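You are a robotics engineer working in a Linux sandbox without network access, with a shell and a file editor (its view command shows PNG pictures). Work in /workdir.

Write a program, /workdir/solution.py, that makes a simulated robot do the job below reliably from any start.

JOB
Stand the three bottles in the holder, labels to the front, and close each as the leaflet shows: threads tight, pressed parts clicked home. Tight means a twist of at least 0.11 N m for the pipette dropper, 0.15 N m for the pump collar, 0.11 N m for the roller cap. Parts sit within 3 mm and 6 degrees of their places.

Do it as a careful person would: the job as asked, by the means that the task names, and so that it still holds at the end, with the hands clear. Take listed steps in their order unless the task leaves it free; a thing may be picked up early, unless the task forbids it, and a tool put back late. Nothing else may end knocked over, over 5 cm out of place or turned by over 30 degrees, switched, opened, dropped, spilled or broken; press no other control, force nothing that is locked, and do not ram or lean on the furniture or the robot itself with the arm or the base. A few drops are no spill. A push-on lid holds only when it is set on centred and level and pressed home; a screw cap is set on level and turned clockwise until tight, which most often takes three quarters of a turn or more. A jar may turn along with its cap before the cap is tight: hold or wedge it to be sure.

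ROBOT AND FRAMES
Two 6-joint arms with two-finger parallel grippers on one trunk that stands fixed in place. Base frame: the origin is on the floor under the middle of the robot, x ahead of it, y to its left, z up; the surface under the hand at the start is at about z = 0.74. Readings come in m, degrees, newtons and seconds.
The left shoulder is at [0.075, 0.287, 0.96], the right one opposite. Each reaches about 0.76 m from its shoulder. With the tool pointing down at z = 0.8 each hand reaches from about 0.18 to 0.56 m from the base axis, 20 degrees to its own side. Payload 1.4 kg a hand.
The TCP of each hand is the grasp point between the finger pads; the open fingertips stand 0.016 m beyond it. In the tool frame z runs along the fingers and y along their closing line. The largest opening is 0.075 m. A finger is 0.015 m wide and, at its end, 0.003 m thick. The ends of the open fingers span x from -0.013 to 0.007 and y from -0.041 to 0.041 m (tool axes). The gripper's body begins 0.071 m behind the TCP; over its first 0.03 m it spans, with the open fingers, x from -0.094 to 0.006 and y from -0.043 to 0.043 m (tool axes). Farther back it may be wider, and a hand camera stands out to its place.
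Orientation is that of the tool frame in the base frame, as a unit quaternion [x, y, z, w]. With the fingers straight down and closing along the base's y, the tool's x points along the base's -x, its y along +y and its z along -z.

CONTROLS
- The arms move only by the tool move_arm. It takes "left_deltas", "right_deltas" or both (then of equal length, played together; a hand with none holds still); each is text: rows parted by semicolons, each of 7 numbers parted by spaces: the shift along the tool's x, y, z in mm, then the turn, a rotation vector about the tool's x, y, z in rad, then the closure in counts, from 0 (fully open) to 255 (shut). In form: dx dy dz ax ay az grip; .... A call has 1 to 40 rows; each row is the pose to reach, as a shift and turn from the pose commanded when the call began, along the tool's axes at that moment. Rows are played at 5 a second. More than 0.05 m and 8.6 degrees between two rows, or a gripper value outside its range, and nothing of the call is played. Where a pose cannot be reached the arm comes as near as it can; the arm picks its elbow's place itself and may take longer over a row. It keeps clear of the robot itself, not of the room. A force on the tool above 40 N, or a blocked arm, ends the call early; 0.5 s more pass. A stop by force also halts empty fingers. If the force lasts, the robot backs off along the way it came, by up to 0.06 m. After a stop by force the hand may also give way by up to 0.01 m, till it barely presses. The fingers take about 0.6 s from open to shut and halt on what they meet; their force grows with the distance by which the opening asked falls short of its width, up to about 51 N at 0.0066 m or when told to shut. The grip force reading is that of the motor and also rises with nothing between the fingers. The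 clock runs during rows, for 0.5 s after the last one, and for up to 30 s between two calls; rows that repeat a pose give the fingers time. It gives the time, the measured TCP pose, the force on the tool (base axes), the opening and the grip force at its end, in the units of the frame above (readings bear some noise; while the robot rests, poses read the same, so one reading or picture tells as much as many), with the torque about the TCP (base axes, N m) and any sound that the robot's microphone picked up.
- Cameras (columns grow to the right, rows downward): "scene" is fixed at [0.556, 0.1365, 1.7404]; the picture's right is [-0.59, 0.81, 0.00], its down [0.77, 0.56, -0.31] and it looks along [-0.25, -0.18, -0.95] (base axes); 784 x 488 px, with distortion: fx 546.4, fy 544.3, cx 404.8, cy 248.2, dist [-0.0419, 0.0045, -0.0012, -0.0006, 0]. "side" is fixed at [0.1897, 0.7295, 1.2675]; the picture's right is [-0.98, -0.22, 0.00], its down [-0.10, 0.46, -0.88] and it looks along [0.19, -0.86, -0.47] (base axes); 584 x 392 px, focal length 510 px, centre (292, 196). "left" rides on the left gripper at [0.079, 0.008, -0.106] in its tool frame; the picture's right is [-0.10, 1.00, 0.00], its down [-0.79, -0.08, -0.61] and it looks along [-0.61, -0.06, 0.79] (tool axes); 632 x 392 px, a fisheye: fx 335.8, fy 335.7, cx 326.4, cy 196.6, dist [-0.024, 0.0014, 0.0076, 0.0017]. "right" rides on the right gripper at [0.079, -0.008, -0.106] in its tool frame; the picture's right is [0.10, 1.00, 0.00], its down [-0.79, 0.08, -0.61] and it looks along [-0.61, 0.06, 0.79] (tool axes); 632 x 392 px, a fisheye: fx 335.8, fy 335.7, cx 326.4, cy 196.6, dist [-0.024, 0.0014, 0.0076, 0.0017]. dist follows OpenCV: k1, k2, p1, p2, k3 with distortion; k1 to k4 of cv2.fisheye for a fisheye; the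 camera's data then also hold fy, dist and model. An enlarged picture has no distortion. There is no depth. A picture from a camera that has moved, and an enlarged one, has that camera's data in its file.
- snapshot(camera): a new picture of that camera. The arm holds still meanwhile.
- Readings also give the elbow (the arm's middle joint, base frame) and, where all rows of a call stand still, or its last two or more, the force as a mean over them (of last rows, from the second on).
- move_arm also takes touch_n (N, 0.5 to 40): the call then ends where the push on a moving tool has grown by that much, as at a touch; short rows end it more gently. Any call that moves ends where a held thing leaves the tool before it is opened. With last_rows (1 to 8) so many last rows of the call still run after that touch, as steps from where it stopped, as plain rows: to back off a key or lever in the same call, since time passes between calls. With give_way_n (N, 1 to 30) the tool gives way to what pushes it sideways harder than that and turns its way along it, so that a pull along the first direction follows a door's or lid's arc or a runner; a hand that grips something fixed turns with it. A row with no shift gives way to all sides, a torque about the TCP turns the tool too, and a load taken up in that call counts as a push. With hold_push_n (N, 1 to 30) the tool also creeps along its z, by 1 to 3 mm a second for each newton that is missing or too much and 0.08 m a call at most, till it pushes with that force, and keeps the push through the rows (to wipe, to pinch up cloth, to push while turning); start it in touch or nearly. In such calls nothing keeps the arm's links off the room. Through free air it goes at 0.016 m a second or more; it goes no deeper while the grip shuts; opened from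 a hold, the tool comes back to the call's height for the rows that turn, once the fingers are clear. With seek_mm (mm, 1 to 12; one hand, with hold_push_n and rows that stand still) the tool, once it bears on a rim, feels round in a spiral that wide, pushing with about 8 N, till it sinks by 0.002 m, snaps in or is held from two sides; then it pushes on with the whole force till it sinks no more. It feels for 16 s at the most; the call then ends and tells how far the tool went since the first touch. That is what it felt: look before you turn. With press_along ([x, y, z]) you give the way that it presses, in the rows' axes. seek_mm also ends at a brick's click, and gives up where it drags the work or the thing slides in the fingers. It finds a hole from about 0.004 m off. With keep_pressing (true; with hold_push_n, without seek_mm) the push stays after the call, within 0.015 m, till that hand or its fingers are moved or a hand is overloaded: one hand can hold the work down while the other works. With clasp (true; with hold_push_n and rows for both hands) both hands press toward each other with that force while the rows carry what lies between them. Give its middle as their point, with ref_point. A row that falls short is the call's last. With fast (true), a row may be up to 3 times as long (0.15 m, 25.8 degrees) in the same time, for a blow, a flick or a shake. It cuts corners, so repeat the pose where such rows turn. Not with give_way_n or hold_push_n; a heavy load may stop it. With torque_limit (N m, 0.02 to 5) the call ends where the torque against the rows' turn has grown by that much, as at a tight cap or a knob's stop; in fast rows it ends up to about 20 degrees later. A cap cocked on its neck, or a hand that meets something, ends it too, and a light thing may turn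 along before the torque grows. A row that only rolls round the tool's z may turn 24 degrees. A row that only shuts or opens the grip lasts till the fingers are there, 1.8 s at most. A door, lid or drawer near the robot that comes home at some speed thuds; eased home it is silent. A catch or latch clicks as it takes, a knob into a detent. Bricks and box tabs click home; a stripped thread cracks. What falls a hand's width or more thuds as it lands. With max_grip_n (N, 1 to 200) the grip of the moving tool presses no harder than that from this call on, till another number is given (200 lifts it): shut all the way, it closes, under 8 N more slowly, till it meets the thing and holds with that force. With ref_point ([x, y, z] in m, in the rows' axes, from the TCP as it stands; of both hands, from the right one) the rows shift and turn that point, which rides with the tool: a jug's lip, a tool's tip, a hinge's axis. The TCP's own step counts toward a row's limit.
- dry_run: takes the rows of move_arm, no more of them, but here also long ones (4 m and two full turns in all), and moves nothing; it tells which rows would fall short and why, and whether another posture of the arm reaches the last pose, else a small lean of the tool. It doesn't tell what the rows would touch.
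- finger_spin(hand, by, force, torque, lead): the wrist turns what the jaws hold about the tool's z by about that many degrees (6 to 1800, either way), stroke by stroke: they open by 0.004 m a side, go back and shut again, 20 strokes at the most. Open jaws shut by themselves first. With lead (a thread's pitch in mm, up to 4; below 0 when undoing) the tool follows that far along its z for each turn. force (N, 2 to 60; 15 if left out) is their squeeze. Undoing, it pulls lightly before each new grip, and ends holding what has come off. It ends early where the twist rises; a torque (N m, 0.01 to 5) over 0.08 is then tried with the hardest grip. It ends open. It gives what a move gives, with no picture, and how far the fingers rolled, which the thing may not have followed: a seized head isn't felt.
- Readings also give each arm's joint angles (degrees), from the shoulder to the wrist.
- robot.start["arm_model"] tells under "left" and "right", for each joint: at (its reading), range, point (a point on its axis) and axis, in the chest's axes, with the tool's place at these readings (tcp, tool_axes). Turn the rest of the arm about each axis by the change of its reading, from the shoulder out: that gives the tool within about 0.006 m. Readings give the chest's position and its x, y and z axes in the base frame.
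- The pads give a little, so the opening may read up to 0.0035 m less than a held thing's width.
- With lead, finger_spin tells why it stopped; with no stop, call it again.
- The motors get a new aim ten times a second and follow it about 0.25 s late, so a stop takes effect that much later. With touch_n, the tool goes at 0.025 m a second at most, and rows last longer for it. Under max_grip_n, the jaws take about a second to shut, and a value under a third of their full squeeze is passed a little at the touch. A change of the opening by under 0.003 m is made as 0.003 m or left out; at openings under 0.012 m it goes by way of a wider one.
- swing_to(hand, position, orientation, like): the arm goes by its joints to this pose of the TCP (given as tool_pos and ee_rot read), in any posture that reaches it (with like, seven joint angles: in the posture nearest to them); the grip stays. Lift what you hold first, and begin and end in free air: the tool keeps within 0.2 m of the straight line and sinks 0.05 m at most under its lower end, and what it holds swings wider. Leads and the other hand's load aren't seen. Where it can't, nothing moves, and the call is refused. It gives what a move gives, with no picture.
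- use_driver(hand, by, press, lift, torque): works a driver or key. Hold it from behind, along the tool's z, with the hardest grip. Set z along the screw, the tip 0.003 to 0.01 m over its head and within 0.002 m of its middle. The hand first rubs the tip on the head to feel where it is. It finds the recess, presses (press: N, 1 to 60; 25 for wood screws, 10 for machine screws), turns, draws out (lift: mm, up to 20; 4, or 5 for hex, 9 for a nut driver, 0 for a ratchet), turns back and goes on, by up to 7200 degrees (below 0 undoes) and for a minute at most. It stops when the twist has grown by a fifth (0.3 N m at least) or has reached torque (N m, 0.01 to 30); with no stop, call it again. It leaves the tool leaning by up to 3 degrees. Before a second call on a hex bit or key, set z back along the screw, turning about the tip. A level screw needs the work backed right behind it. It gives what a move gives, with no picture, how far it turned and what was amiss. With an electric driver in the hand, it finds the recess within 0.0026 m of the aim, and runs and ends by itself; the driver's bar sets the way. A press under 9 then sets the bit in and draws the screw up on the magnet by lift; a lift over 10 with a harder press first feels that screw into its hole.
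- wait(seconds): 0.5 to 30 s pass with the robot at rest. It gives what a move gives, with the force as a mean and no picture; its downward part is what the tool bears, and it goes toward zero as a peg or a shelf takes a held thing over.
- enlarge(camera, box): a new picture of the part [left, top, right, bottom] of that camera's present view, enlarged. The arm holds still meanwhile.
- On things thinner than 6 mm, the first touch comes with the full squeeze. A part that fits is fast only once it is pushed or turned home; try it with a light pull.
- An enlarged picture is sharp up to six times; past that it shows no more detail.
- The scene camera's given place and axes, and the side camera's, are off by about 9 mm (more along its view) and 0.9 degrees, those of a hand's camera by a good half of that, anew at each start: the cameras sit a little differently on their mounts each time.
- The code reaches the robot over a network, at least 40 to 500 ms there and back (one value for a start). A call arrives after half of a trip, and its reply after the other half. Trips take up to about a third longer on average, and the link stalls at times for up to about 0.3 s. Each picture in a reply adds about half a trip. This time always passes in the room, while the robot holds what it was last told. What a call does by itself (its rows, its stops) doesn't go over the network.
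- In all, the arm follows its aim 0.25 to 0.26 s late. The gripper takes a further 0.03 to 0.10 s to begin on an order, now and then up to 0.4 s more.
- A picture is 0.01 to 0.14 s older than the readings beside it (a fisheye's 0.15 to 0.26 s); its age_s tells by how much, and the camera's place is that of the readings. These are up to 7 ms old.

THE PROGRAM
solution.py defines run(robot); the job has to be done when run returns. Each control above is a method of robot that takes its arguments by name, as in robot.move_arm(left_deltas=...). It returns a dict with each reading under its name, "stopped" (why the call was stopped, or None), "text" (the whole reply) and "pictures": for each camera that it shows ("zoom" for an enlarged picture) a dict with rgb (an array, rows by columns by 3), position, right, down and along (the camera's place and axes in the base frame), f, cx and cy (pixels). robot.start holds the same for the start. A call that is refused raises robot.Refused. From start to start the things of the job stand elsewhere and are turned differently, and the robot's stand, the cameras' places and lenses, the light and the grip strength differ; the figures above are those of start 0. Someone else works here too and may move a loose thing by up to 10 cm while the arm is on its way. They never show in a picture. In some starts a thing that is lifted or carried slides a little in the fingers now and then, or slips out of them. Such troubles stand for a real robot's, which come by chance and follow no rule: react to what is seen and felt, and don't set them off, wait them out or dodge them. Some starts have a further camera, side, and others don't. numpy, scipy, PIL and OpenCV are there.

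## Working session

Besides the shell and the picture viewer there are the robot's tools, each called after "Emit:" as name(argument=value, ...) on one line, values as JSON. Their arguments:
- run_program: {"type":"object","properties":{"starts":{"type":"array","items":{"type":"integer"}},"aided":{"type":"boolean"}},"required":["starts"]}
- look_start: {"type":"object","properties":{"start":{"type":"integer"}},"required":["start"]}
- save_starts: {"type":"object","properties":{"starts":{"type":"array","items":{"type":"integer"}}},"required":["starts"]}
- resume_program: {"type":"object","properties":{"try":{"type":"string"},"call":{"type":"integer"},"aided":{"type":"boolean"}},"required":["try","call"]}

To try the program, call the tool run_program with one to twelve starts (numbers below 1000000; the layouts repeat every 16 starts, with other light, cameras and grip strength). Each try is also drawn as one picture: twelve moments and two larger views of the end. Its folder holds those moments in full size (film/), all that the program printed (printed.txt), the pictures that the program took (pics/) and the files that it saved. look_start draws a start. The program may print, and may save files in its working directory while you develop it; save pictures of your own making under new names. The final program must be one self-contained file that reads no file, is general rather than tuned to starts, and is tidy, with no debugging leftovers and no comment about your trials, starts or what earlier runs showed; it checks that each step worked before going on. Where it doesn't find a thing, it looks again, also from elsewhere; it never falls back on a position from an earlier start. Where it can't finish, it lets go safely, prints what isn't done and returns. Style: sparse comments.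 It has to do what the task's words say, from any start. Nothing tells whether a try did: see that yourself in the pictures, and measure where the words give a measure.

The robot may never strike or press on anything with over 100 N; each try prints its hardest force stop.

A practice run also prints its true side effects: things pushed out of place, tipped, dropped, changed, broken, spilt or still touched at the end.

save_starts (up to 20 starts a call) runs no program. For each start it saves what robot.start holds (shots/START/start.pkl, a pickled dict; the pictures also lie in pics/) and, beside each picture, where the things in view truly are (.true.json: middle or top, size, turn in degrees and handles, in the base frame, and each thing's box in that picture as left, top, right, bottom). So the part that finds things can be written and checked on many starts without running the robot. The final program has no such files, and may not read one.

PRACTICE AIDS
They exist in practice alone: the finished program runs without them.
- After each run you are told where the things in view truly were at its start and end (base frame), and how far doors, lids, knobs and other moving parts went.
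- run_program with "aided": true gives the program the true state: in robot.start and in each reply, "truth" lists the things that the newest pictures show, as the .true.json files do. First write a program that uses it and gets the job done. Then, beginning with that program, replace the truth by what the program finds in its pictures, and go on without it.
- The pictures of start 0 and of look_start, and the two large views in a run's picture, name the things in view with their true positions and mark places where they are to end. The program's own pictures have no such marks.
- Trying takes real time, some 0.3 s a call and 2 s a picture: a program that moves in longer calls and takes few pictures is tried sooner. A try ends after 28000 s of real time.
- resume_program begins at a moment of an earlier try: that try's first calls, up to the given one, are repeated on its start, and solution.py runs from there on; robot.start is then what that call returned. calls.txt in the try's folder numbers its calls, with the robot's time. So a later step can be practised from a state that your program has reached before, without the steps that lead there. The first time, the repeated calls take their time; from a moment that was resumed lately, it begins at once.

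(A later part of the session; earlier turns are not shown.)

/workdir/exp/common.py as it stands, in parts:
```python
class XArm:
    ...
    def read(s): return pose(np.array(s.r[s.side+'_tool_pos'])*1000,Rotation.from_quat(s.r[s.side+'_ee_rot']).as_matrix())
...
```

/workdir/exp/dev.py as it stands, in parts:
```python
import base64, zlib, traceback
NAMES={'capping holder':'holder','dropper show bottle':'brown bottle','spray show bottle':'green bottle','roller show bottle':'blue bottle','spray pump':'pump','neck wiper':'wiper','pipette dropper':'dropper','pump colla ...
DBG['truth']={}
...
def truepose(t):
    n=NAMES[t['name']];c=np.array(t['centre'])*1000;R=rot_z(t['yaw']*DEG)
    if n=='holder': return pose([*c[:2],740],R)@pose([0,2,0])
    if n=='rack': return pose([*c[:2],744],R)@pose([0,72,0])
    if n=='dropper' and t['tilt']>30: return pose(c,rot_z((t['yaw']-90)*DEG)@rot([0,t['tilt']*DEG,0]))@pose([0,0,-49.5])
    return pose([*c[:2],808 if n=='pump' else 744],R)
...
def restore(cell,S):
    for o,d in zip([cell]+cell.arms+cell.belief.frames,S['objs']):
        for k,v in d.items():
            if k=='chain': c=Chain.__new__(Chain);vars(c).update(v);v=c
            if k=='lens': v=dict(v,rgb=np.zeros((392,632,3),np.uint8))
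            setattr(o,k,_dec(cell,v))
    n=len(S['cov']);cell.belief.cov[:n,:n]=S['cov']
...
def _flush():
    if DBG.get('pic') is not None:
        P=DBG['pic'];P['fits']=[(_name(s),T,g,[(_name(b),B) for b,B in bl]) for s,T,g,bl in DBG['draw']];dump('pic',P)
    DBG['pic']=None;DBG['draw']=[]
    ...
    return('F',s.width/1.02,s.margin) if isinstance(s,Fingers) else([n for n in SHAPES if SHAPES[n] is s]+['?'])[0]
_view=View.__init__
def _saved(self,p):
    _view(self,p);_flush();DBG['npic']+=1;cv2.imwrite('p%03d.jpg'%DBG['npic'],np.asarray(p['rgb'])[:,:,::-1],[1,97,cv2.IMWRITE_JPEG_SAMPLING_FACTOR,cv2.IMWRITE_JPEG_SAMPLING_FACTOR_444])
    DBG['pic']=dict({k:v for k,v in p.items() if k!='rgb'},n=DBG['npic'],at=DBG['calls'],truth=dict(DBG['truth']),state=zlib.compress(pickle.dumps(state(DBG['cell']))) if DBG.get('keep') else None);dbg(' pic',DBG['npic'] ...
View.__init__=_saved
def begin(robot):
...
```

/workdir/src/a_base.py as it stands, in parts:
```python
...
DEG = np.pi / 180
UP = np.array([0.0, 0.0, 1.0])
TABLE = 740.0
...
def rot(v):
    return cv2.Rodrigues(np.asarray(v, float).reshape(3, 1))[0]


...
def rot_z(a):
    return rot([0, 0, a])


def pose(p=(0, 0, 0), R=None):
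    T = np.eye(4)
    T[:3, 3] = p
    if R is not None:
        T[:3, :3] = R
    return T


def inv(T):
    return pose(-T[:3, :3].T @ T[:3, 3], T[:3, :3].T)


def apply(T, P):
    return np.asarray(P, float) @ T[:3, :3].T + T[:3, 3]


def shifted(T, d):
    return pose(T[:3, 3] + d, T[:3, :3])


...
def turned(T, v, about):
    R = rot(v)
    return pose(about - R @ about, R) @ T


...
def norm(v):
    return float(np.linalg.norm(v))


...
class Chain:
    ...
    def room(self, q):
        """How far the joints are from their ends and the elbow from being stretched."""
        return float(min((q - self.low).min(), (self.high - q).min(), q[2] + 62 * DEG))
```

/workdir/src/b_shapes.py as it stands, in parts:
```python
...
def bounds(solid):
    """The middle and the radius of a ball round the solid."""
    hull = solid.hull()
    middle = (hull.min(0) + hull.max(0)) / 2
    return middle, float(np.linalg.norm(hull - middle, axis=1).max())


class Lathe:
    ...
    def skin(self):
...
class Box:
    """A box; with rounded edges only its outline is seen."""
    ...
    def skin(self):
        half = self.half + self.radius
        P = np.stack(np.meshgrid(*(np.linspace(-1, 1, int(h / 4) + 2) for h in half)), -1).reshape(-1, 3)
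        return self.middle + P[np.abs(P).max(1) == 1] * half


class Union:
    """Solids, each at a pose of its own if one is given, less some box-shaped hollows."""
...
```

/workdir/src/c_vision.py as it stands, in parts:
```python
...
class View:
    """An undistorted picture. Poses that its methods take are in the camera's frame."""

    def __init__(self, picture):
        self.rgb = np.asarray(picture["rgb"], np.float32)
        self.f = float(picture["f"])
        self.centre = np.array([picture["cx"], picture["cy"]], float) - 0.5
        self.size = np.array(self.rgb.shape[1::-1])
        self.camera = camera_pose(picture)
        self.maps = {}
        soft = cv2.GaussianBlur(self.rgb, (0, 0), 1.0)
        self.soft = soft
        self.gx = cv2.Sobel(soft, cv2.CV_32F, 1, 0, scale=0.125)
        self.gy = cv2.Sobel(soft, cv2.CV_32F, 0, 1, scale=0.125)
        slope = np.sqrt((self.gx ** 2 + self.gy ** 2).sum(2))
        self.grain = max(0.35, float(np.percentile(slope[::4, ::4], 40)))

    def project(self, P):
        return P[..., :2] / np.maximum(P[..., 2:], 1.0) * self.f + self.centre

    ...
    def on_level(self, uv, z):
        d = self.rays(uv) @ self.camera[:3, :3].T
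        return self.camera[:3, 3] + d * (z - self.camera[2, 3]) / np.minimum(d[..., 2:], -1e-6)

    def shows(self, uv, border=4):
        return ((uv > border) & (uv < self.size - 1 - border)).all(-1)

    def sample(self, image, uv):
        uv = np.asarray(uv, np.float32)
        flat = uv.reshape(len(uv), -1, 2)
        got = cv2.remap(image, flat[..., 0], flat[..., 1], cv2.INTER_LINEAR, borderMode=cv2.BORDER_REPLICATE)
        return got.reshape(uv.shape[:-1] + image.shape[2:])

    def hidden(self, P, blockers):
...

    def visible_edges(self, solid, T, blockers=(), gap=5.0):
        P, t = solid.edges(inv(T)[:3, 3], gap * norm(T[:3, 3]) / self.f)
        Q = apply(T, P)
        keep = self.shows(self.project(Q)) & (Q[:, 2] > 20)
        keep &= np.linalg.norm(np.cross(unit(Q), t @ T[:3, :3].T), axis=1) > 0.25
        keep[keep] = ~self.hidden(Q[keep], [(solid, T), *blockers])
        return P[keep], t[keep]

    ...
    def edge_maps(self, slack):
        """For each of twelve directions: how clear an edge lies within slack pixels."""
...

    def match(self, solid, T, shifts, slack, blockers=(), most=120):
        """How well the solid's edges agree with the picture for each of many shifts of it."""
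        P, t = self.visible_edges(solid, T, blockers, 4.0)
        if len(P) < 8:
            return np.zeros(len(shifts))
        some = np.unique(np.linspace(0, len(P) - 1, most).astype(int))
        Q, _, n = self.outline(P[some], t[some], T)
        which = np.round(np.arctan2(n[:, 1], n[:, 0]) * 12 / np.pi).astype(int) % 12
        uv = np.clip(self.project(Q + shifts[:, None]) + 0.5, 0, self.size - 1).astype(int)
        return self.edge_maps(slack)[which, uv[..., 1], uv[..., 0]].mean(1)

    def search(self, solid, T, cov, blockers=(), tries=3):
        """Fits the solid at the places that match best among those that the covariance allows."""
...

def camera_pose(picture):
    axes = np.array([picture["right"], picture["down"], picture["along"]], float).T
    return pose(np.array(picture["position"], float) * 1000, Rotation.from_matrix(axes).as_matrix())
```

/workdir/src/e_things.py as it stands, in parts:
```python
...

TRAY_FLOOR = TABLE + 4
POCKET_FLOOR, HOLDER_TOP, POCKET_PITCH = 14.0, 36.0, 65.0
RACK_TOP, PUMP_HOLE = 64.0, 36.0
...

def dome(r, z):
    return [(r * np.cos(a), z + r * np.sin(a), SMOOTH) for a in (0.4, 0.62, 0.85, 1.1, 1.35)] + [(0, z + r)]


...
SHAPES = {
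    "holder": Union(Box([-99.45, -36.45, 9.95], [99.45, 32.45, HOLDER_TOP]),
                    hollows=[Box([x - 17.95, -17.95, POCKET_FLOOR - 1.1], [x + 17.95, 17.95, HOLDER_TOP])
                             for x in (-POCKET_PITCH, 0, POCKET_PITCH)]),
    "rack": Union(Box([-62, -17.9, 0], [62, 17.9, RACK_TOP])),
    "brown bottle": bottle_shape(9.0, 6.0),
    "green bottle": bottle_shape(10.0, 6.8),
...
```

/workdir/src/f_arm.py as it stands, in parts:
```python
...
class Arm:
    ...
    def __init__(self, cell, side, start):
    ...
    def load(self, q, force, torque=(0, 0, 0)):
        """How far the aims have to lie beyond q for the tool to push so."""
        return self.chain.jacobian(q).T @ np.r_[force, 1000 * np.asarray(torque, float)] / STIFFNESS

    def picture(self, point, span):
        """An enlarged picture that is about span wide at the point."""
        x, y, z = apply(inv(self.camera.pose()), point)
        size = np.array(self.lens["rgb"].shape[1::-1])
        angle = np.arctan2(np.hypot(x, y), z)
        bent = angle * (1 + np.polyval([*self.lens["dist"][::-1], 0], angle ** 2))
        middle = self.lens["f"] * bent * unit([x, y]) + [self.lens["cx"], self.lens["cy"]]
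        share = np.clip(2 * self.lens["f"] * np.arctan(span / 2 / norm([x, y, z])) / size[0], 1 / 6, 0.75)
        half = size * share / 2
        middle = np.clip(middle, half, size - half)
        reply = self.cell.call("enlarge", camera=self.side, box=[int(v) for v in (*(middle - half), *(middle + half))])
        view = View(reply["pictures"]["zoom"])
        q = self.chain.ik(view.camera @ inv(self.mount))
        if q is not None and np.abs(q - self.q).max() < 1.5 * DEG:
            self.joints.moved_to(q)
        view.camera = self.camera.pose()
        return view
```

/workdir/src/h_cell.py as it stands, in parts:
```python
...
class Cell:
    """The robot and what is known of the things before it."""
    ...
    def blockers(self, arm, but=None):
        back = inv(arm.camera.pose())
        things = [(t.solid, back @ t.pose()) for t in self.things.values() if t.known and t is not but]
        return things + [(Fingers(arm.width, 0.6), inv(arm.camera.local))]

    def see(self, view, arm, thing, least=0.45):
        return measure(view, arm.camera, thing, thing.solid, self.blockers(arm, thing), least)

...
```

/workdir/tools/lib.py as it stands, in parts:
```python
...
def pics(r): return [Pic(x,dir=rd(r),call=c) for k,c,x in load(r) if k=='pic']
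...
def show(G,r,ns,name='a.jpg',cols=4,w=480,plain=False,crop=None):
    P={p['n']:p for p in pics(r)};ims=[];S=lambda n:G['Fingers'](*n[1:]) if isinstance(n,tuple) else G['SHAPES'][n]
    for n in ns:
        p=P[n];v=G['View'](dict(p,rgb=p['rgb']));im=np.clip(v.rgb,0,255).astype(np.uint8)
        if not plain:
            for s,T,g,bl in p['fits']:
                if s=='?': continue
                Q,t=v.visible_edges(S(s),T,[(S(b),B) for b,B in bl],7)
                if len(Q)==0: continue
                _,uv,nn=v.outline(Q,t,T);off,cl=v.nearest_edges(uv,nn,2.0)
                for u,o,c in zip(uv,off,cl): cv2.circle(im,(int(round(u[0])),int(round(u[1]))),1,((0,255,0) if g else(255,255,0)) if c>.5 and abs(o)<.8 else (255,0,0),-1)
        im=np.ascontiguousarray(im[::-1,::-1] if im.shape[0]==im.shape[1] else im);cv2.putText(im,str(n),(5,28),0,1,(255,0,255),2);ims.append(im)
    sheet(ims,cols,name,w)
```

View /workdir/v/a.jpg

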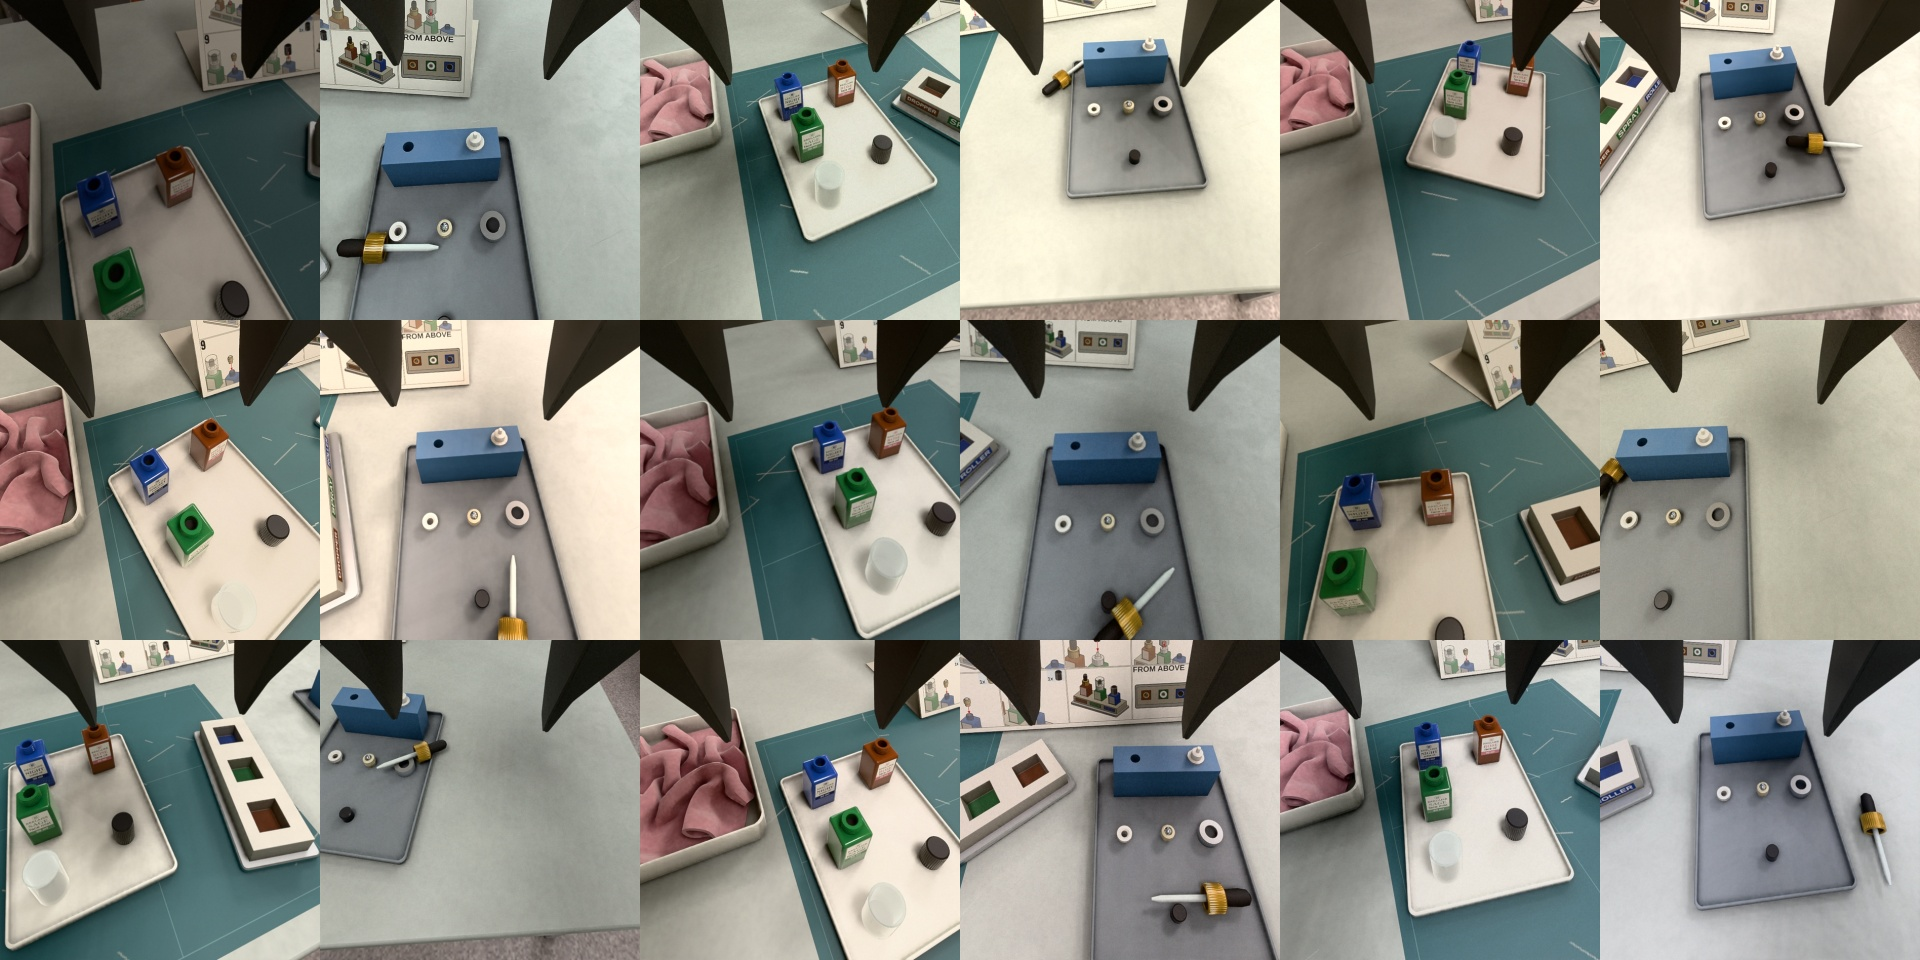

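```bash
cd /workdir && ls -la --time-style=full-iso runs/017_*/calls.txt | cut -c40- ; cat > exp/off.py <<'E'
import sys; sys.path.insert(0,'/workdir')
from tools.lib import *
import os,json,time
SRC=sorted(glob.glob('/workdir/src/*.py'))
for f in SRC: exec(compile(open(f).read(),f,'exec'),globals())
exec(open('/workdir/exp/dev.py').read().split("def MARK")[0])
out=[]
def dbg(*a): out.append(' '.join('%.2f'%x if isinstance(x,(float,np.floating)) else str(x) for x in a))
def dump(*a): pass
def MARK(*a): pass
RUNS=['16','17.0','17.3','17.20','17.5','17.23','17.8','17.28','17.9','17.26']
def start_of(r):
    s=[x for k,c,x in load(r) if k=='start'][0]
    for p in s['pictures'].values(): p['rgb']=np.zeros((392,632,3),np.uint8)
    return s
def cell_at(r,p):
    class R: start=start_of(r)
    c=Cell(R);restore(c,pickle.loads(zlib.decompress(p['state'])));return c
def view_of(p,arm):
    v=View(dict(p,rgb=p['rgb']));v.camera=arm.camera.pose();return v
E
cat > /tmp/col.py <<'E'
exec(open('/workdir/exp/off.py').read())
from collections import defaultdict
S=defaultdict(list)
for r in RUNS:
    P={p['n']:p for p in pics(r)}
    for n,a in((3,0),(4,0),(8,1),(9,1)):
        c=cell_at(r,P[n]);arm=c.arms[a];v=view_of(P[n],arm)
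        for t in('holder','rack'): c.see(v,arm,c.things[t])
        g=v.soft.min(2);white=np.median(v.soft[g>=np.percentile(g,80)],0);x=np.log((v.soft+4)/(white+4))
        F=np.dstack([x[...,0]-x[...,1],x[...,2]-x[...,1],x.max(2)])
        for name,t in c.things.items():
            if not t.known or name=='dropper' and r in('16','17.3'): continue
            if name=='dropper':
                f=None
                for k in range(2):
                    f=f or c.see(v,arm,t,.6)
                    if not f: t.local=turned(t.local,np.pi*UP,apply(t.local,[0,0,49.5]))
            else: f=c.see(v,arm,t)
            if not f: continue
            T=inv(arm.camera.pose())@t.pose();K=t.skin*[.8,.8,1]
            for nm,k in([(name,K)] if name!='dropper' else[('glass',K[K[:,2]<45]),('gold',K[(K[:,2]>55)&(K[:,2]<69)]),('bulb',K[K[:,2]>76])]):
                Q=apply(T,k);uv=v.project(Q);ok=v.shows(uv)&~v.hidden(Q,c.blockers(arm,t))
                if ok.sum()>5: S[nm].append(np.median(v.sample(F,uv[ok]),0));S[nm+'*'].append(v.sample(F,uv[ok])[::max(1,ok.sum()//50)])
for k in S:
    if k[-1]!='*':
        a=np.array(S[k]);b=np.vstack(S[k+'*']);print('%-13s'%k,len(a),'med min',a.min(0),'max',a.max(0),' px20',np.percentile(b,20,0),'px80',np.percentile(b,80,0))
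E
python3 /tmp/col.py
```

```text
 00:00:00.000000000 +0000 runs/017_start0/calls.txt
 00:00:00.000000000 +0000 runs/017_start20/calls.txt
 00:00:00.000000000 +0000 runs/017_start23/calls.txt
 00:00:00.000000000 +0000 runs/017_start26/calls.txt
 00:00:00.000000000 +0000 runs/017_start28/calls.txt
 00:00:00.000000000 +0000 runs/017_start3/calls.txt
 00:00:00.000000000 +0000 runs/017_start5/calls.txt
 00:00:00.000000000 +0000 runs/017_start8/calls.txt
 00:00:00.000000000 +0000 runs/017_start9/calls.txt
holder        28 med min [ 0.   -0.12 -1.06] max [ 0.07 -0.    0.07]  px20 [ 0.   -0.19 -1.1 ] px80 [ 0.06 -0.    0.01]
rack          19 med min [-0.88  0.25 -1.13] max [-0.27  0.41 -0.35]  px20 [-0.84  0.28 -1.16] px80 [-0.27  0.41 -0.32]
pump          13 med min [-0.02 -0.02 -0.36] max [0.05 0.02 0.08]  px20 [ 0.   -0.01 -0.31] px80 [0.03 0.02 0.04]
collar        17 med min [-0.01  0.01 -0.69] max [ 0.04  0.06 -0.  ]  px20 [-0.02  0.01 -0.99] px80 [ 0.03  0.05 -0.16]
button        14 med min [ 0.02 -0.07 -1.9 ] max [ 0.16  0.1  -0.72]  px20 [ 0.02 -0.04 -1.98] px80 [ 0.09  0.04 -1.1 ]
ball          17 med min [ 0.01 -0.14 -0.52] max [ 0.07 -0.06 -0.12]  px20 [ 0.01 -0.16 -0.64] px80 [ 0.07  0.01 -0.11]
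brown bottle  23 med min [ 0.4  -1.2  -1.03] max [ 0.68 -0.28 -0.59]  px20 [ 0.09 -1.3  -1.02] px80 [ 0.72 -0.05 -0.43]
green bottle  16 med min [-1.36 -0.84 -1.4 ] max [ 0.04 -0.37 -0.58]  px20 [-1.39 -0.78 -1.04] px80 [-0.1  -0.16 -0.49]
blue bottle   16 med min [-0.56  0.35 -0.84] max [-0.09  0.87 -0.44]  px20 [-0.87  0.06 -0.93] px80 [-0.01  0.84 -0.42]
cover         8 med min [-0.04 -0.02 -0.12] max [0.   0.02 0.01]  px20 [-0.04 -0.01 -0.14] px80 [-0.    0.01 -0.  ]
cap           21 med min [ 0.02 -0.23 -1.92] max [ 0.23  0.13 -1.01]  px20 [ 0.04 -0.15 -1.63] px80 [ 0.14  0.02 -1.07]
wiper         17 med min [-0.02 -0.03 -0.42] max [0.03 0.01 0.16]  px20 [-0.01 -0.03 -0.7 ] px80 [0.03 0.02 0.06]
glass         5 med min [-0.05  0.    0.  ] max [-0.02  0.03  0.09]  px20 [-0.04  0.01 -0.05] px80 [-0.02  0.03  0.09]
gold          5 med min [ 0.2  -1.13 -0.34] max [ 0.3  -0.61 -0.13]  px20 [ 0.22 -1.26 -0.44] px80 [ 0.3  -0.63 -0.09]
bulb          4 med min [ 0.02 -0.23 -2.07] max [ 0.22  0.11 -1.52]  px20 [ 0.02 -0.14 -2.26] px80 [ 0.16  0.09 -1.42]
```

```bash
cd /workdir && python3 - <<'E'
import sys; sys.path.insert(0,'/workdir')
from tools.ed import *
sub('src/e_things.py','''def dome(r, z):''','''def tray_shape(y=0.0):
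    x, d = TRAY_HALF
    walls = [([-x + 4, s * (d - 1.6) - 1.6], [x - 4, s * (d - 1.6) + 1.6]) for s in (-1, 1)]
    walls += [([s * (x - 1.6) - 1.6, -d + 4], [s * (x - 1.6) + 1.6, d - 4]) for s in (-1, 1)]
    return Union(*[(Box([*a, -4], [*b, 7], 1.5), pose([0, y, 0])) for a, b in walls])


def dome(r, z):''')
sub('src/e_things.py','''    "rack": Union(Box([-62, -17.9, 0], [62, 17.9, RACK_TOP])),
''','''    "rack": Union(Box([-62, -17.9, 0], [62, 17.9, RACK_TOP]), tray_shape(TRAYS["rack"])),
    "tray": tray_shape(),
''')
sub('src/e_things.py','''TRAY_FLOOR = TABLE + 4
''','''TRAY_FLOOR, TRAY_HALF = TABLE + 4, np.array([85.0, 110.0])
TRAYS = {"rack": -72.0, "tray": 0.0}
''')
sub('exp/dev.py',"'closure tray':'rack'}","'closure tray':'rack','show bottle tray':'tray'}")
sub('exp/dev.py',"""    for o,d in zip([cell]+cell.arms+cell.belief.frames,S['objs']):
""","""    fr=cell.belief.frames
    if len(S['objs'])<len(fr)+3:
        k=fr.index(cell.things['tray']);new=fr[k:k+2];del fr[k:k+2];fr+=new;at=0
        for f in fr: n=f.at.stop-f.at.start;f.at=slice(at,at+n);at+=n
        cell.belief.cov[-7:]=cell.belief.cov[:,-7:]=0;cell.belief.cov[-1,-1]=1e-4
    for o,d in zip([cell]+cell.arms+cell.belief.frames,S['objs']):
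""")
E
cat > src/i_find.py <<'E'
# ---------------------------------------------------------------- finding

# Colours as ranges of the logarithms of red over green, blue over green, and brightness over white.
PAINTS = {
    "light": ([-0.22, -0.3, -0.6], [0.22, 0.16, 2]),
    "grey": ([-0.2, -0.2, -1.25], [0.2, 0.2, 2]),
    "black": ([-0.3, -0.4, -9], [0.4, 0.3, -0.7]),
    "brown": ([0.35, -9, -9], [9, -0.17, -0.1]),
    "green": ([-9, -9, -9], [0.0, -0.22, 2]),
    "blue": ([-9, 0.45, -9], [0.1, 9, 2]),
    "sky": ([-9, 0.16, -9], [-0.14, 0.56, 2]),
    "gold": ([0.08, -9, -0.9], [0.42, -0.4, 2]),
}


def patch(x, y, z, half_x, half_y):
    return Box([x - half_x, y - half_y, z], [x + half_x, y + half_y, z]).skin()[::3]


def core(name, low=-99, high=99):
    P = SHAPES[name].skin() * [0.75, 0.75, 1]
    return P[(P[:, 2] >= low) & (P[:, 2] <= high)]


# The colours that tell each thing, with points that show them; the first one leads the search.
COLOURS = {
    "rack": [("sky", patch(0, 0, RACK_TOP, 22, 12))],
    "tray": [("light", patch(0, 0, 0, 75, 100))],
    "holder": [("light", patch(32.5, 0, HOLDER_TOP, 9, 26)), ("light", patch(-32.5, 0, HOLDER_TOP, 9, 26))],
    "brown bottle": [("brown", core("brown bottle", 55))],
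    "green bottle": [("green", core("green bottle", 55))],
    "blue bottle": [("blue", core("blue bottle", 55))],
    "dropper": [("gold", core("dropper", 55, 69)), ("black", core("dropper", 78))],
    "cap": [("black", core("cap"))],
    "collar": [("grey", core("collar"))],
    "button": [("black", core("button"))],
    "ball": [("light", core("ball"))],
    "wiper": [("light", core("wiper"))],
    "pump": [("light", core("pump", 0))],
    "cover": [("grey", core("cover"))],
}


def paint_map(view, paint):
    if paint not in view.maps:
        dullest = view.soft.min(2)
        white = np.median(view.soft[dullest >= np.percentile(dullest, 80)], 0)
        x = np.log((view.soft + 4) / (white + 4))
        tones = np.dstack([x[..., 0] - x[..., 1], x[..., 2] - x[..., 1], x.max(2)])
        low, high = PAINTS[paint]
        view.maps[paint] = np.clip(0.5 + np.minimum(tones - low, high - tones).min(2) / 0.16, 0, 1).astype(np.float32)
    return view.maps[paint]


def paint_share(view, paint, points):
    uv = view.project(points)
    return float(view.sample(paint_map(view, paint), uv).mean())


def colour_fit(view, name, T):
    return np.prod([min(1.0, paint_share(view, paint, apply(T, P)) / 0.55) for paint, P in COLOURS[name]])


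def rests(name, upright):
    """The poses in which a thing may rest on the level zero, at every turn that looks different."""
    solid = SHAPES[name]
    hull, radius = solid.hull(), bounds(solid)[1]
    if not upright:
        lying = pose([0, 0, hull[:, 0].max()], rot([0, np.pi / 2, 0]))
        sweep, step = 2 * np.pi, min(20 * DEG, 4.5 / radius)
    else:
        lying = np.eye(4)
        sweep = 0.1 if isinstance(solid, Lathe) else np.pi / 2 if "bottle" in name else 2 * np.pi if name == "rack" else np.pi
        step = min(15 * DEG, 7.0 / radius)
    return [pose(R=rot_z(a)) @ lying for a in np.linspace(0, sweep, int(np.ceil(sweep / step)), endpoint=False)]


def likely_places(view, name, poses, level, most=4):
    """Slides the thing's outline over the parts of the picture that have its colour; the best poses in the room."""
    solid, (paint, points) = SHAPES[name], COLOURS[name][0]
    key, radius = points.mean(0), bounds(solid)[1]
    height = apply(poses[0], key)[2]
    pixel = (view.camera[2, 3] - level - height) / view.f * 1.1
    slack = int(np.clip(round(radius / 25 / pixel), 1, 4))
    blur = max(3, int(np.ptp(points, axis=0)[:2].min() / pixel))
    fits = cv2.blur(paint_map(view, paint), (blur, blur)) > 0.35
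    if radius < 70:
        fits &= cv2.blur(view.edge_maps(1).max(0), (int(2 * radius / pixel),) * 2) > 0.3
    stride = 2 * slack if radius < 70 else 3 * slack
    uv = np.argwhere(fits[::stride, ::stride])[:, ::-1] * stride
    places = view.on_level(uv, level + height)
    near = np.linalg.norm(places - view.camera[:3, 3], axis=1) < 620
    tiles = (uv[near] // (110 if radius < 70 else 215)) @ [1, 100]
    back, found = inv(view.camera), []
    for tile in np.unique(tiles):
        here = places[near][tiles == tile]
        for rest in poses:
            T = shifted(rest, here.mean(0) - apply(rest, key))
            score = view.match(solid, back @ T, (here - here.mean(0)) @ back[:3, :3].T, slack, most=60, whole=True)
            T = shifted(T, here[score.argmax()] - here.mean(0))
            found.append((score.max() * colour_fit(view, name, back @ T), T))
    best = []
    for score, T in sorted(found, key=lambda pair: -pair[0]):
        if len(best) < most and all(np.abs(apply(T, solid.hull()) - apply(B, solid.hull())).max() > 4 + radius / 4 for _, B in best):
            best.append((score, T))
    return best
E
python3 - <<'E'
import sys; sys.path.insert(0,'/workdir')
from tools.ed import *
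sub('src/c_vision.py','''    def visible_edges(self, solid, T, blockers=(), gap=5.0):''','''    def visible_edges(self, solid, T, blockers=(), gap=5.0, whole=False):''')
sub('src/c_vision.py','''keep = self.shows(self.project(Q)) & (Q[:, 2] > 20)''','''keep = (self.shows(self.project(Q)) | whole) & (Q[:, 2] > 20)''')
sub('src/c_vision.py','''blockers=(), most=120):''','''blockers=(), most=120, whole=False):''')
sub('src/c_vision.py','''self.visible_edges(solid, T, blockers, 4.0)
        if len(P) < 8:
            return np.zeros(len(shifts))''','''self.visible_edges(solid, T, blockers, max(4.0, 4 * bounds(solid)[1] * self.f / norm(T[:3, 3]) / most), whole)
        if len(P) < 8:
            return np.zeros(len(shifts))''')
E
cat > /tmp/f1.py <<'E'
exec(open('/workdir/exp/off.py').read())
names=sys.argv[1].split(',');up=sys.argv[2]=='up'
for r in (sys.argv[3:] or RUNS):
    P={p['n']:p for p in pics(r)}
    for n,a in((3,0),(4,0),(8,1),(9,1)):
        c=cell_at(r,P[n]);arm=c.arms[a];v=view_of(P[n],arm)
        for t in('holder','rack'): c.see(v,arm,c.things[t])
        err=arm.camera.pose()@inv(v.camera);s='%-6s %d'%(r,n)
        for name in names:
            name=[k for k in SHAPES if k.startswith(name)][0]
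            t0=time.time();B=likely_places(v,name,rests(name,up),742);dt=time.time()-t0
            tr=P[n]['truth'].get(name);s+=' | %s %.1fs'%(name[:5],dt);key=COLOURS[name][0][1].mean(0) if name=='rack' else bounds(SHAPES[name])[0]
            if tr is None: s+=' ?';continue
            X=apply(truepose(tr),key);uv=v.project(apply(inv(arm.camera.pose()),X));s+=' in ' if v.shows(uv,10) else ' out'
            for sc,T in B[:3]:
                d=norm(v.project(apply(inv(v.camera)@T,key))-uv);s+=' %.2f%s'%(sc,'*' if d<15 else ' ')
        print(s)
E
python3 /tmp/f1.py rack,tray,holder up 16 17.0 17.3 17.20
```

```text
16     3 | rack 2.2s in  0.51* 0.34* 0.34  | tray 2.4s ? | holde 2.8s in  0.51* 0.50  0.41 
16     4 | rack 0.1s out | tray 2.1s ? | holde 2.2s in  0.58* 0.49  0.48 
16     8 | rack 2.2s in  0.45* 0.32* 0.30  | tray 2.3s ? | holde 2.8s in  0.49* 0.44* 0.39 
16     9 | rack 2.9s in  0.61* 0.42* 0.37  | tray 2.4s ? | holde 2.8s out 0.44  0.35  0.34 
17.0   3 | rack 1.4s in  0.38* 0.33  0.33* | tray 1.7s ? | holde 2.6s in  0.51  0.47  0.45 
17.0   4 | rack 0.1s out | tray 2.3s ? | holde 2.8s out 0.46  0.46  0.40 
17.0   8 | rack 0.8s out 0.29  0.20  0.19  | tray 2.4s ? | holde 2.6s in  0.46  0.45  0.42 
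17.0   9 | rack 1.4s in  0.47* 0.37* 0.34  | tray 2.3s ? | holde 2.8s out 0.49  0.47  0.43 
17.3   3 | rack 0.8s in  0.28  0.27  0.27  | tray 2.3s ? | holde 2.6s in  0.53* 0.46  0.42 
17.3   4 | rack 0.1s out | tray 2.0s ? | holde 2.7s out 0.39  0.39  0.39 
17.3   8 | rack 0.1s out | tray 2.5s ? | holde 2.9s in  0.58* 0.42  0.41 
17.3   9 | rack 0.9s in  0.62* 0.41* 0.38* | tray 2.5s ? | holde 2.7s out 0.40  0.36  0.34 
17.20  3 | rack 1.5s in  0.39* 0.33  0.31* | tray 2.3s ? | holde 2.5s in  0.53* 0.46  0.46 
17.20  4 | rack 0.1s out | tray 2.3s ? | holde 2.7s out 0.38  0.38  0.37 
17.20  8 | rack 0.1s out | tray 2.2s ? | holde 2.5s in  0.56* 0.42  0.38 
17.20  9 | rack 0.8s in  0.62* 0.44* 0.43  | tray 2.0s ? | holde 2.8s in  0.49  0.46  0.43 
```

```bash
cd /workdir && python3 - <<'E'
import sys; sys.path.insert(0,'/workdir')
from tools.ed import *
sub('src/i_find.py','''    "holder": [("light", patch(32.5, 0, HOLDER_TOP, 9, 26)), ("light", patch(-32.5, 0, HOLDER_TOP, 9, 26))],
''','''    "holder": [(paint, patch(k * POCKET_PITCH, 0, 21, 6, 6)) for paint, k in (("green", 0), ("brown", -1), ("blue", 1))],
''')
sub('src/i_find.py','''.skin()[::3]''','''.skin()[::2]''')
sub('src/i_find.py','''sweep = 0.1 if isinstance(solid, Lathe) else np.pi / 2 if "bottle" in name else 2 * np.pi if name == "rack" else np.pi''','''sweep = 0.1 if isinstance(solid, Lathe) else np.pi / 2 if "bottle" in name else np.pi if name == "tray" else 2 * np.pi''')
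sub('src/i_find.py','''    pixel = (view.camera[2, 3] - level - height) / view.f * 1.1
    slack = int(np.clip(round(radius / 25 / pixel), 1, 4))
''','''    pixel = (view.camera[2, 3] - level - height) / view.f * 1.1
    shrink = int(np.clip(round(radius / 45 / pixel), 1, 4))
    view, pixel = view.reduced(shrink), pixel * shrink
''')
sub('src/i_find.py','''    if radius < 70:
        fits &= cv2.blur(view.edge_maps(1).max(0), (int(2 * radius / pixel),) * 2) > 0.3
    stride = 2 * slack if radius < 70 else 3 * slack
    uv = np.argwhere(fits[::stride, ::stride])[:, ::-1] * stride
''','''    fits &= cv2.blur(view.edge_maps(1).max(0), (int(2 * radius / pixel),) * 2) > 0.2
    uv = np.argwhere(fits[::2, ::2])[:, ::-1] * 2
''')
sub('src/i_find.py','''(uv[near] // (110 if radius < 70 else 215))''','''(uv[near] // (110 if shrink < 3 else 55))''')
sub('src/i_find.py','''back[:3, :3].T, slack, most=60''','''back[:3, :3].T, 1, most=60''')
sub('src/c_vision.py','''    def project(self, P):''','''    def reduced(self, k):
        """The picture k times smaller, in which only strong edges count."""
        if k > 1 and -k not in self.maps:
            rgb = cv2.resize(self.rgb[:self.size[1] // k * k, :self.size[0] // k * k], None, fx=1 / k, fy=1 / k, interpolation=cv2.INTER_AREA)
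            small = View(rgb, self.f / k, (self.centre + 0.5) / k - 0.5, self.camera)
            small.grain = max(small.grain, 0.005 * float(np.percentile(rgb, 80)))
            self.maps[-k] = small
        return self.maps.get(-k, self)

    def project(self, P):''')
sub('src/c_vision.py','''    def __init__(self, picture):
        self.rgb = np.asarray(picture["rgb"], np.float32)
        self.f = float(picture["f"])
        self.centre = np.array([picture["cx"], picture["cy"]], float) - 0.5
        self.size = np.array(self.rgb.shape[1::-1])
        self.camera = camera_pose(picture)
        self.maps = {}
        soft = cv2.GaussianBlur(self.rgb, (0, 0), 1.0)
        self.soft = soft
        self.gx = cv2.Sobel(soft, cv2.CV_32F, 1, 0, scale=0.125)
        self.gy = cv2.Sobel(soft, cv2.CV_32F, 0, 1, scale=0.125)
''','''    def __init__(self, rgb, f, centre, camera):
        self.rgb, self.f, self.centre, self.camera = np.asarray(rgb, np.float32), f, centre, camera
        self.size = np.array(self.rgb.shape[1::-1])
        self.maps = {}
        self.soft = cv2.GaussianBlur(self.rgb, (0, 0), 1.0)
        self.gx = cv2.Sobel(self.soft, cv2.CV_32F, 1, 0, scale=0.125)
        self.gy = cv2.Sobel(self.soft, cv2.CV_32F, 0, 1, scale=0.125)
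''')
sub('src/c_vision.py','''def camera_pose(picture):''','''def as_view(picture):
    return View(picture["rgb"], float(picture["f"]), np.array([picture["cx"], picture["cy"]]) - 0.5, camera_pose(picture))


def camera_pose(picture):''')
sub('src/f_arm.py','view = View(reply["pictures"]["zoom"])','view = as_view(reply["pictures"]["zoom"])')
sub('exp/off.py',"v=View(dict(p,rgb=p['rgb']))","v=as_view(dict(p,rgb=p['rgb']))")
sub('tools/lib.py',"G['View'](dict(p,rgb=p['rgb']))","G['as_view'](dict(p,rgb=p['rgb']))")
sub('exp/dev.py','''_view=View.__init__
def _saved(self,p):
    _view(self,p);_flush()''','''_view=as_view
def as_view(p):
    v=_view(p);_flush()''')
sub('exp/dev.py',''''f %d'%p['f'])
View.__init__=_saved''',''''f %d'%p['f'])
    return v''')
E
python3 /tmp/f1.py rack,tray,holder up 16 17.0 17.3 17.20 17.5 17.23
```

```text
16     3 | rack 2.4s in  0.44* 0.30* 0.27  | tray 2.3s ? | holde 1.5s in  0.54* 0.00  0.00*
16     4 | rack 0.0s out | tray 2.0s ? | holde 1.9s in  0.01* 0.00  0.00 
16     8 | rack 2.1s in  0.36  0.30* 0.26  | tray 2.3s ? | holde 0.7s in  0.25* 0.00  0.00 
16     9 | rack 2.5s in  0.49* 0.34  0.33  | tray 2.0s ? | holde 0.3s out 0.00  0.00  0.00 
17.0   3 | rack 1.2s in  0.34* 0.27  0.23  | tray 1.9s ? | holde 2.3s in  0.50* 0.00  0.00 
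17.0   4 | rack 0.0s out | tray 1.9s ? | holde 1.5s out 0.00  0.00  0.00 
17.0   8 | rack 0.6s out 0.15  0.14  0.13  | tray 2.2s ? | holde 1.9s in  0.49* 0.01* 0.00 
17.0   9 | rack 1.4s in  0.49* 0.32* 0.32  | tray 2.3s ? | holde 0.4s out 0.00  0.00  0.00 
17.3   3 | rack 0.5s in  0.21  0.21  0.19  | tray 2.0s ? | holde 0.9s in  0.49* 0.00* 0.00*
17.3   4 | rack 0.0s out | tray 1.9s ? | holde 1.5s out 0.00  0.00  0.00 
17.3   8 | rack 0.0s out | tray 2.3s ? | holde 0.8s in  0.56* 0.00* 0.00 
17.3   9 | rack 0.7s in  0.57* 0.39* 0.34  | tray 2.5s ? | holde 0.0s out
17.20  3 | rack 0.6s in  0.34* 0.29* 0.27  | tray 2.3s ? | holde 0.4s in  0.00* 0.00* 0.00 
17.20  4 | rack 0.0s out | tray 2.1s ? | holde 0.8s out 0.00  0.00  0.00 
17.20  8 | rack 0.0s out | tray 2.3s ? | holde 0.8s in  0.50* 0.00* 0.00 
17.20  9 | rack 1.3s in  0.54* 0.38  0.37  | tray 2.3s ? | holde 0.7s in  0.00* 0.00  0.00*
17.5   3 | rack 0.6s in  0.25  0.24  0.22  | tray 1.9s ? | holde 1.2s in  0.38* 0.00* 0.00*
17.5   4 | rack 0.0s out | tray 2.3s ? | holde 1.6s out 0.00  0.00  0.00 
17.5   8 | rack 0.6s out 0.11  0.09  0.09  | tray 1.8s ? | holde 1.6s in  0.49* 0.20* 0.00 
17.5   9 | rack 1.2s in  0.51* 0.32  0.31  | tray 2.1s ? | holde 0.0s out
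17.23  3 | rack 0.6s in  0.27  0.26  0.24  | tray 2.4s ? | holde 1.6s in  0.53* 0.01* 0.00 
17.23  4 | rack 0.0s out | tray 2.2s ? | holde 0.9s out 0.00  0.00  0.00 
17.23  8 | rack 0.0s out | tray 2.4s ? | holde 1.6s in  0.59* 0.00  0.00 
17.23  9 | rack 1.4s in  0.52* 0.32* 0.28  | tray 2.1s ? | holde 0.3s out 0.00  0.00  0.00 
```

```bash
cd /workdir && sed -i "s/for n,a in((3,0),(4,0),(8,1),(9,1)):/for n,a in eval(os.environ.get('N','((3,0),(4,0),(8,1),(9,1))')):/" /tmp/f1.py && (N='[(4,0)]' python3 /tmp/f1.py brown,green,blue,cap,cover up > /tmp/o1 & N='[(9,1)]' python3 /tmp/f1.py wiper,ball,collar,button up; wait; cat /tmp/o1;  N='[(8,1),(9,1)]' python3 /tmp/f1.py dropper ly )
```

```text
16     9 | wiper 0.2s in  0.56  0.35* 0.33  | ball 0.1s in  0.62* 0.34  0.32  | colla 0.2s in  0.62* 0.37  0.35  | butto 0.1s in  0.62* 0.53  0.32 
17.0   9 | wiper 0.2s in  0.61* 0.55  0.38  | ball 0.1s in  0.63* 0.46  0.44  | colla 0.2s in  0.53* 0.39  0.33  | butto 0.1s out 0.54  0.34  0.30 
17.3   9 | wiper 0.2s in  0.59* 0.53  0.35  | ball 0.1s in  0.53* 0.44  0.36  | colla 0.3s in  0.56* 0.40  0.33  | butto 0.1s in  0.62* 0.52  0.31 
17.20  9 | wiper 0.2s in  0.61* 0.54  0.40  | ball 0.2s in  0.56* 0.45  0.44  | colla 0.2s in  0.57* 0.36  0.35  | butto 0.1s in  0.65* 0.54  0.35 
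17.5   9 | wiper 0.3s in  0.59* 0.59  0.45  | ball 0.2s in  0.65* 0.44  0.33  | colla 0.3s in  0.62* 0.37  0.36  | butto 0.1s in  0.67* 0.50  0.32 
17.23  9 | wiper 0.3s in  0.60* 0.39  0.37  | ball 0.1s in  0.63* 0.42  0.39  | colla 0.2s in  0.63* 0.36  0.34  | butto 0.1s in  0.51  0.46* 0.37 
17.8   9 | wiper 0.2s in  0.59* 0.53  0.35  | ball 0.1s in  0.63* 0.38  0.36  | colla 0.2s in  0.69* 0.36  0.35  | butto 0.1s in  0.50  0.50* 0.29 
17.28  9 | wiper 0.2s in  0.56  0.55* 0.28  | ball 0.1s in  0.60* 0.38  0.29  | colla 0.2s in  0.47* 0.31  0.30  | butto 0.1s in  0.59* 0.38  0.27 
17.9   9 | wiper 0.2s in  0.60* 0.44  0.35  | ball 0.2s in  0.58* 0.38  0.38  | colla 0.3s in  0.62* 0.41  0.36  | butto 0.1s in  0.64* 0.55  0.50 
17.26  9 | wiper 0.2s in  0.61* 0.57  0.40  | ball 0.1s in  0.61* 0.43  0.37  | colla 0.2s in  0.62* 0.37  0.31  | butto 0.1s in  0.64* 0.46  0.32 
16     4 | brown 0.2s in  0.61* 0.57* 0.36  | green 0.1s in  0.58* 0.53* 0.35* | blue  0.1s in  0.54* 0.48* 0.32  | cap 0.1s in  0.62* 0.22  0.20  | cover 0.2s in  0.51* 0.40  0.36 
17.0   4 | brown 0.1s in  0.52* 0.45* 0.33* | green 0.1s in  0.62  0.53  0.34  | blue  0.1s in  0.58* 0.47* 0.26* | cap 0.2s in  0.56  0.23  0.21  | cover 0.2s out 0.32  0.28  0.28 
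17.3   4 | brown 0.1s in  0.53* 0.47* 0.36* | green 0.1s in  0.50* 0.49* | blue  0.0s in  0.43* 0.42* | cap 0.2s in  0.67* 0.28  0.23  | cover 0.2s in  0.42* 0.37  0.34 
17.20  4 | brown 0.0s in  | green 0.1s in  0.49  0.35  0.17  | blue  0.0s in  0.37  0.29  | cap 0.1s in  0.67  0.26* 0.22  | cover 0.2s in  0.53  0.38  0.36 
17.5   4 | brown 0.1s in  0.54* 0.40* 0.23  | green 0.1s in  0.49* 0.36* 0.28* | blue  0.1s in  0.57* 0.41* | cap 0.2s in  0.66* 0.32  0.28  | cover 0.2s in  0.35  0.32  0.31 
17.23  4 | brown 0.1s in  0.55* 0.52* 0.29* | green 0.1s in  0.56* 0.53* 0.28* | blue  0.1s in  0.52* 0.46* | cap 0.2s in  0.70* 0.36  0.34  | cover 0.3s in  0.61* 0.36  0.31 
17.8   4 | brown 0.2s in  0.57* 0.48* 0.31* | green 0.1s in  0.60* 0.42* 0.19  | blue  0.1s in  0.55* 0.41* | cap 0.1s out 0.36* 0.20  0.17  | cover 0.2s out 0.38  0.35  0.28 
17.28  4 | brown 0.2s in  0.53* 0.44* 0.32* | green 0.1s in  0.47* 0.47* 0.31* | blue  0.0s in  0.43* 0.37* 0.34* | cap 0.1s in  0.62* 0.21  0.17  | cover 0.2s in  0.62* 0.47  0.40 
17.9   4 | brown 0.1s in  0.55* 0.54* 0.33* | green 0.1s in  0.52* 0.47* 0.31* | blue  0.1s in  0.50* 0.48* 0.37* | cap 0.2s in  0.62* 0.33  0.30  | cover 0.2s in  0.51* 0.30  0.30 
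17.26  4 | brown 0.1s in  0.49* 0.49* 0.34* | green 0.1s in  0.59* 0.52* 0.31* | blue  0.1s in  0.51* 0.47* 0.36  | cap 0.2s in  0.68* 0.20  0.18  | cover 0.2s in  0.47* 0.43  0.39 
16     8 | dropp 0.2s in  0.43* 0.25  0.24 
16     9 | dropp 0.2s out 0.33* 0.30* 0.24 
17.0   8 | dropp 0.0s out
17.0   9 | dropp 0.2s in  0.51* 0.31  0.18 
17.3   8 | dropp 0.0s out
17.3   9 | dropp 0.3s in  0.48* 0.31* 0.30*
17.20  8 | dropp 0.0s out
17.20  9 | dropp 0.4s in  0.43* 0.39* 0.31 
17.5   8 | dropp 0.0s out
17.5   9 | dropp 0.2s in  0.30  0.22* 0.22 
17.23  8 | dropp 0.0s out
17.23  9 | dropp 0.3s in  0.51* 0.24  0.22 
17.8   8 | dropp 0.2s in  0.28* 0.28  0.20 
17.8   9 | dropp 0.2s in  0.28* 0.24* 0.22 
17.28  8 | dropp 0.0s in 
17.28  9 | dropp 0.3s in  0.49* 0.29  0.27 
17.9   8 | dropp 0.0s out
17.9   9 | dropp 0.2s in  0.51* 0.26  0.21 
17.26  8 | dropp 0.0s out
17.26  9 | dropp 0.2s in  0.49* 0.26* 0.19 
```

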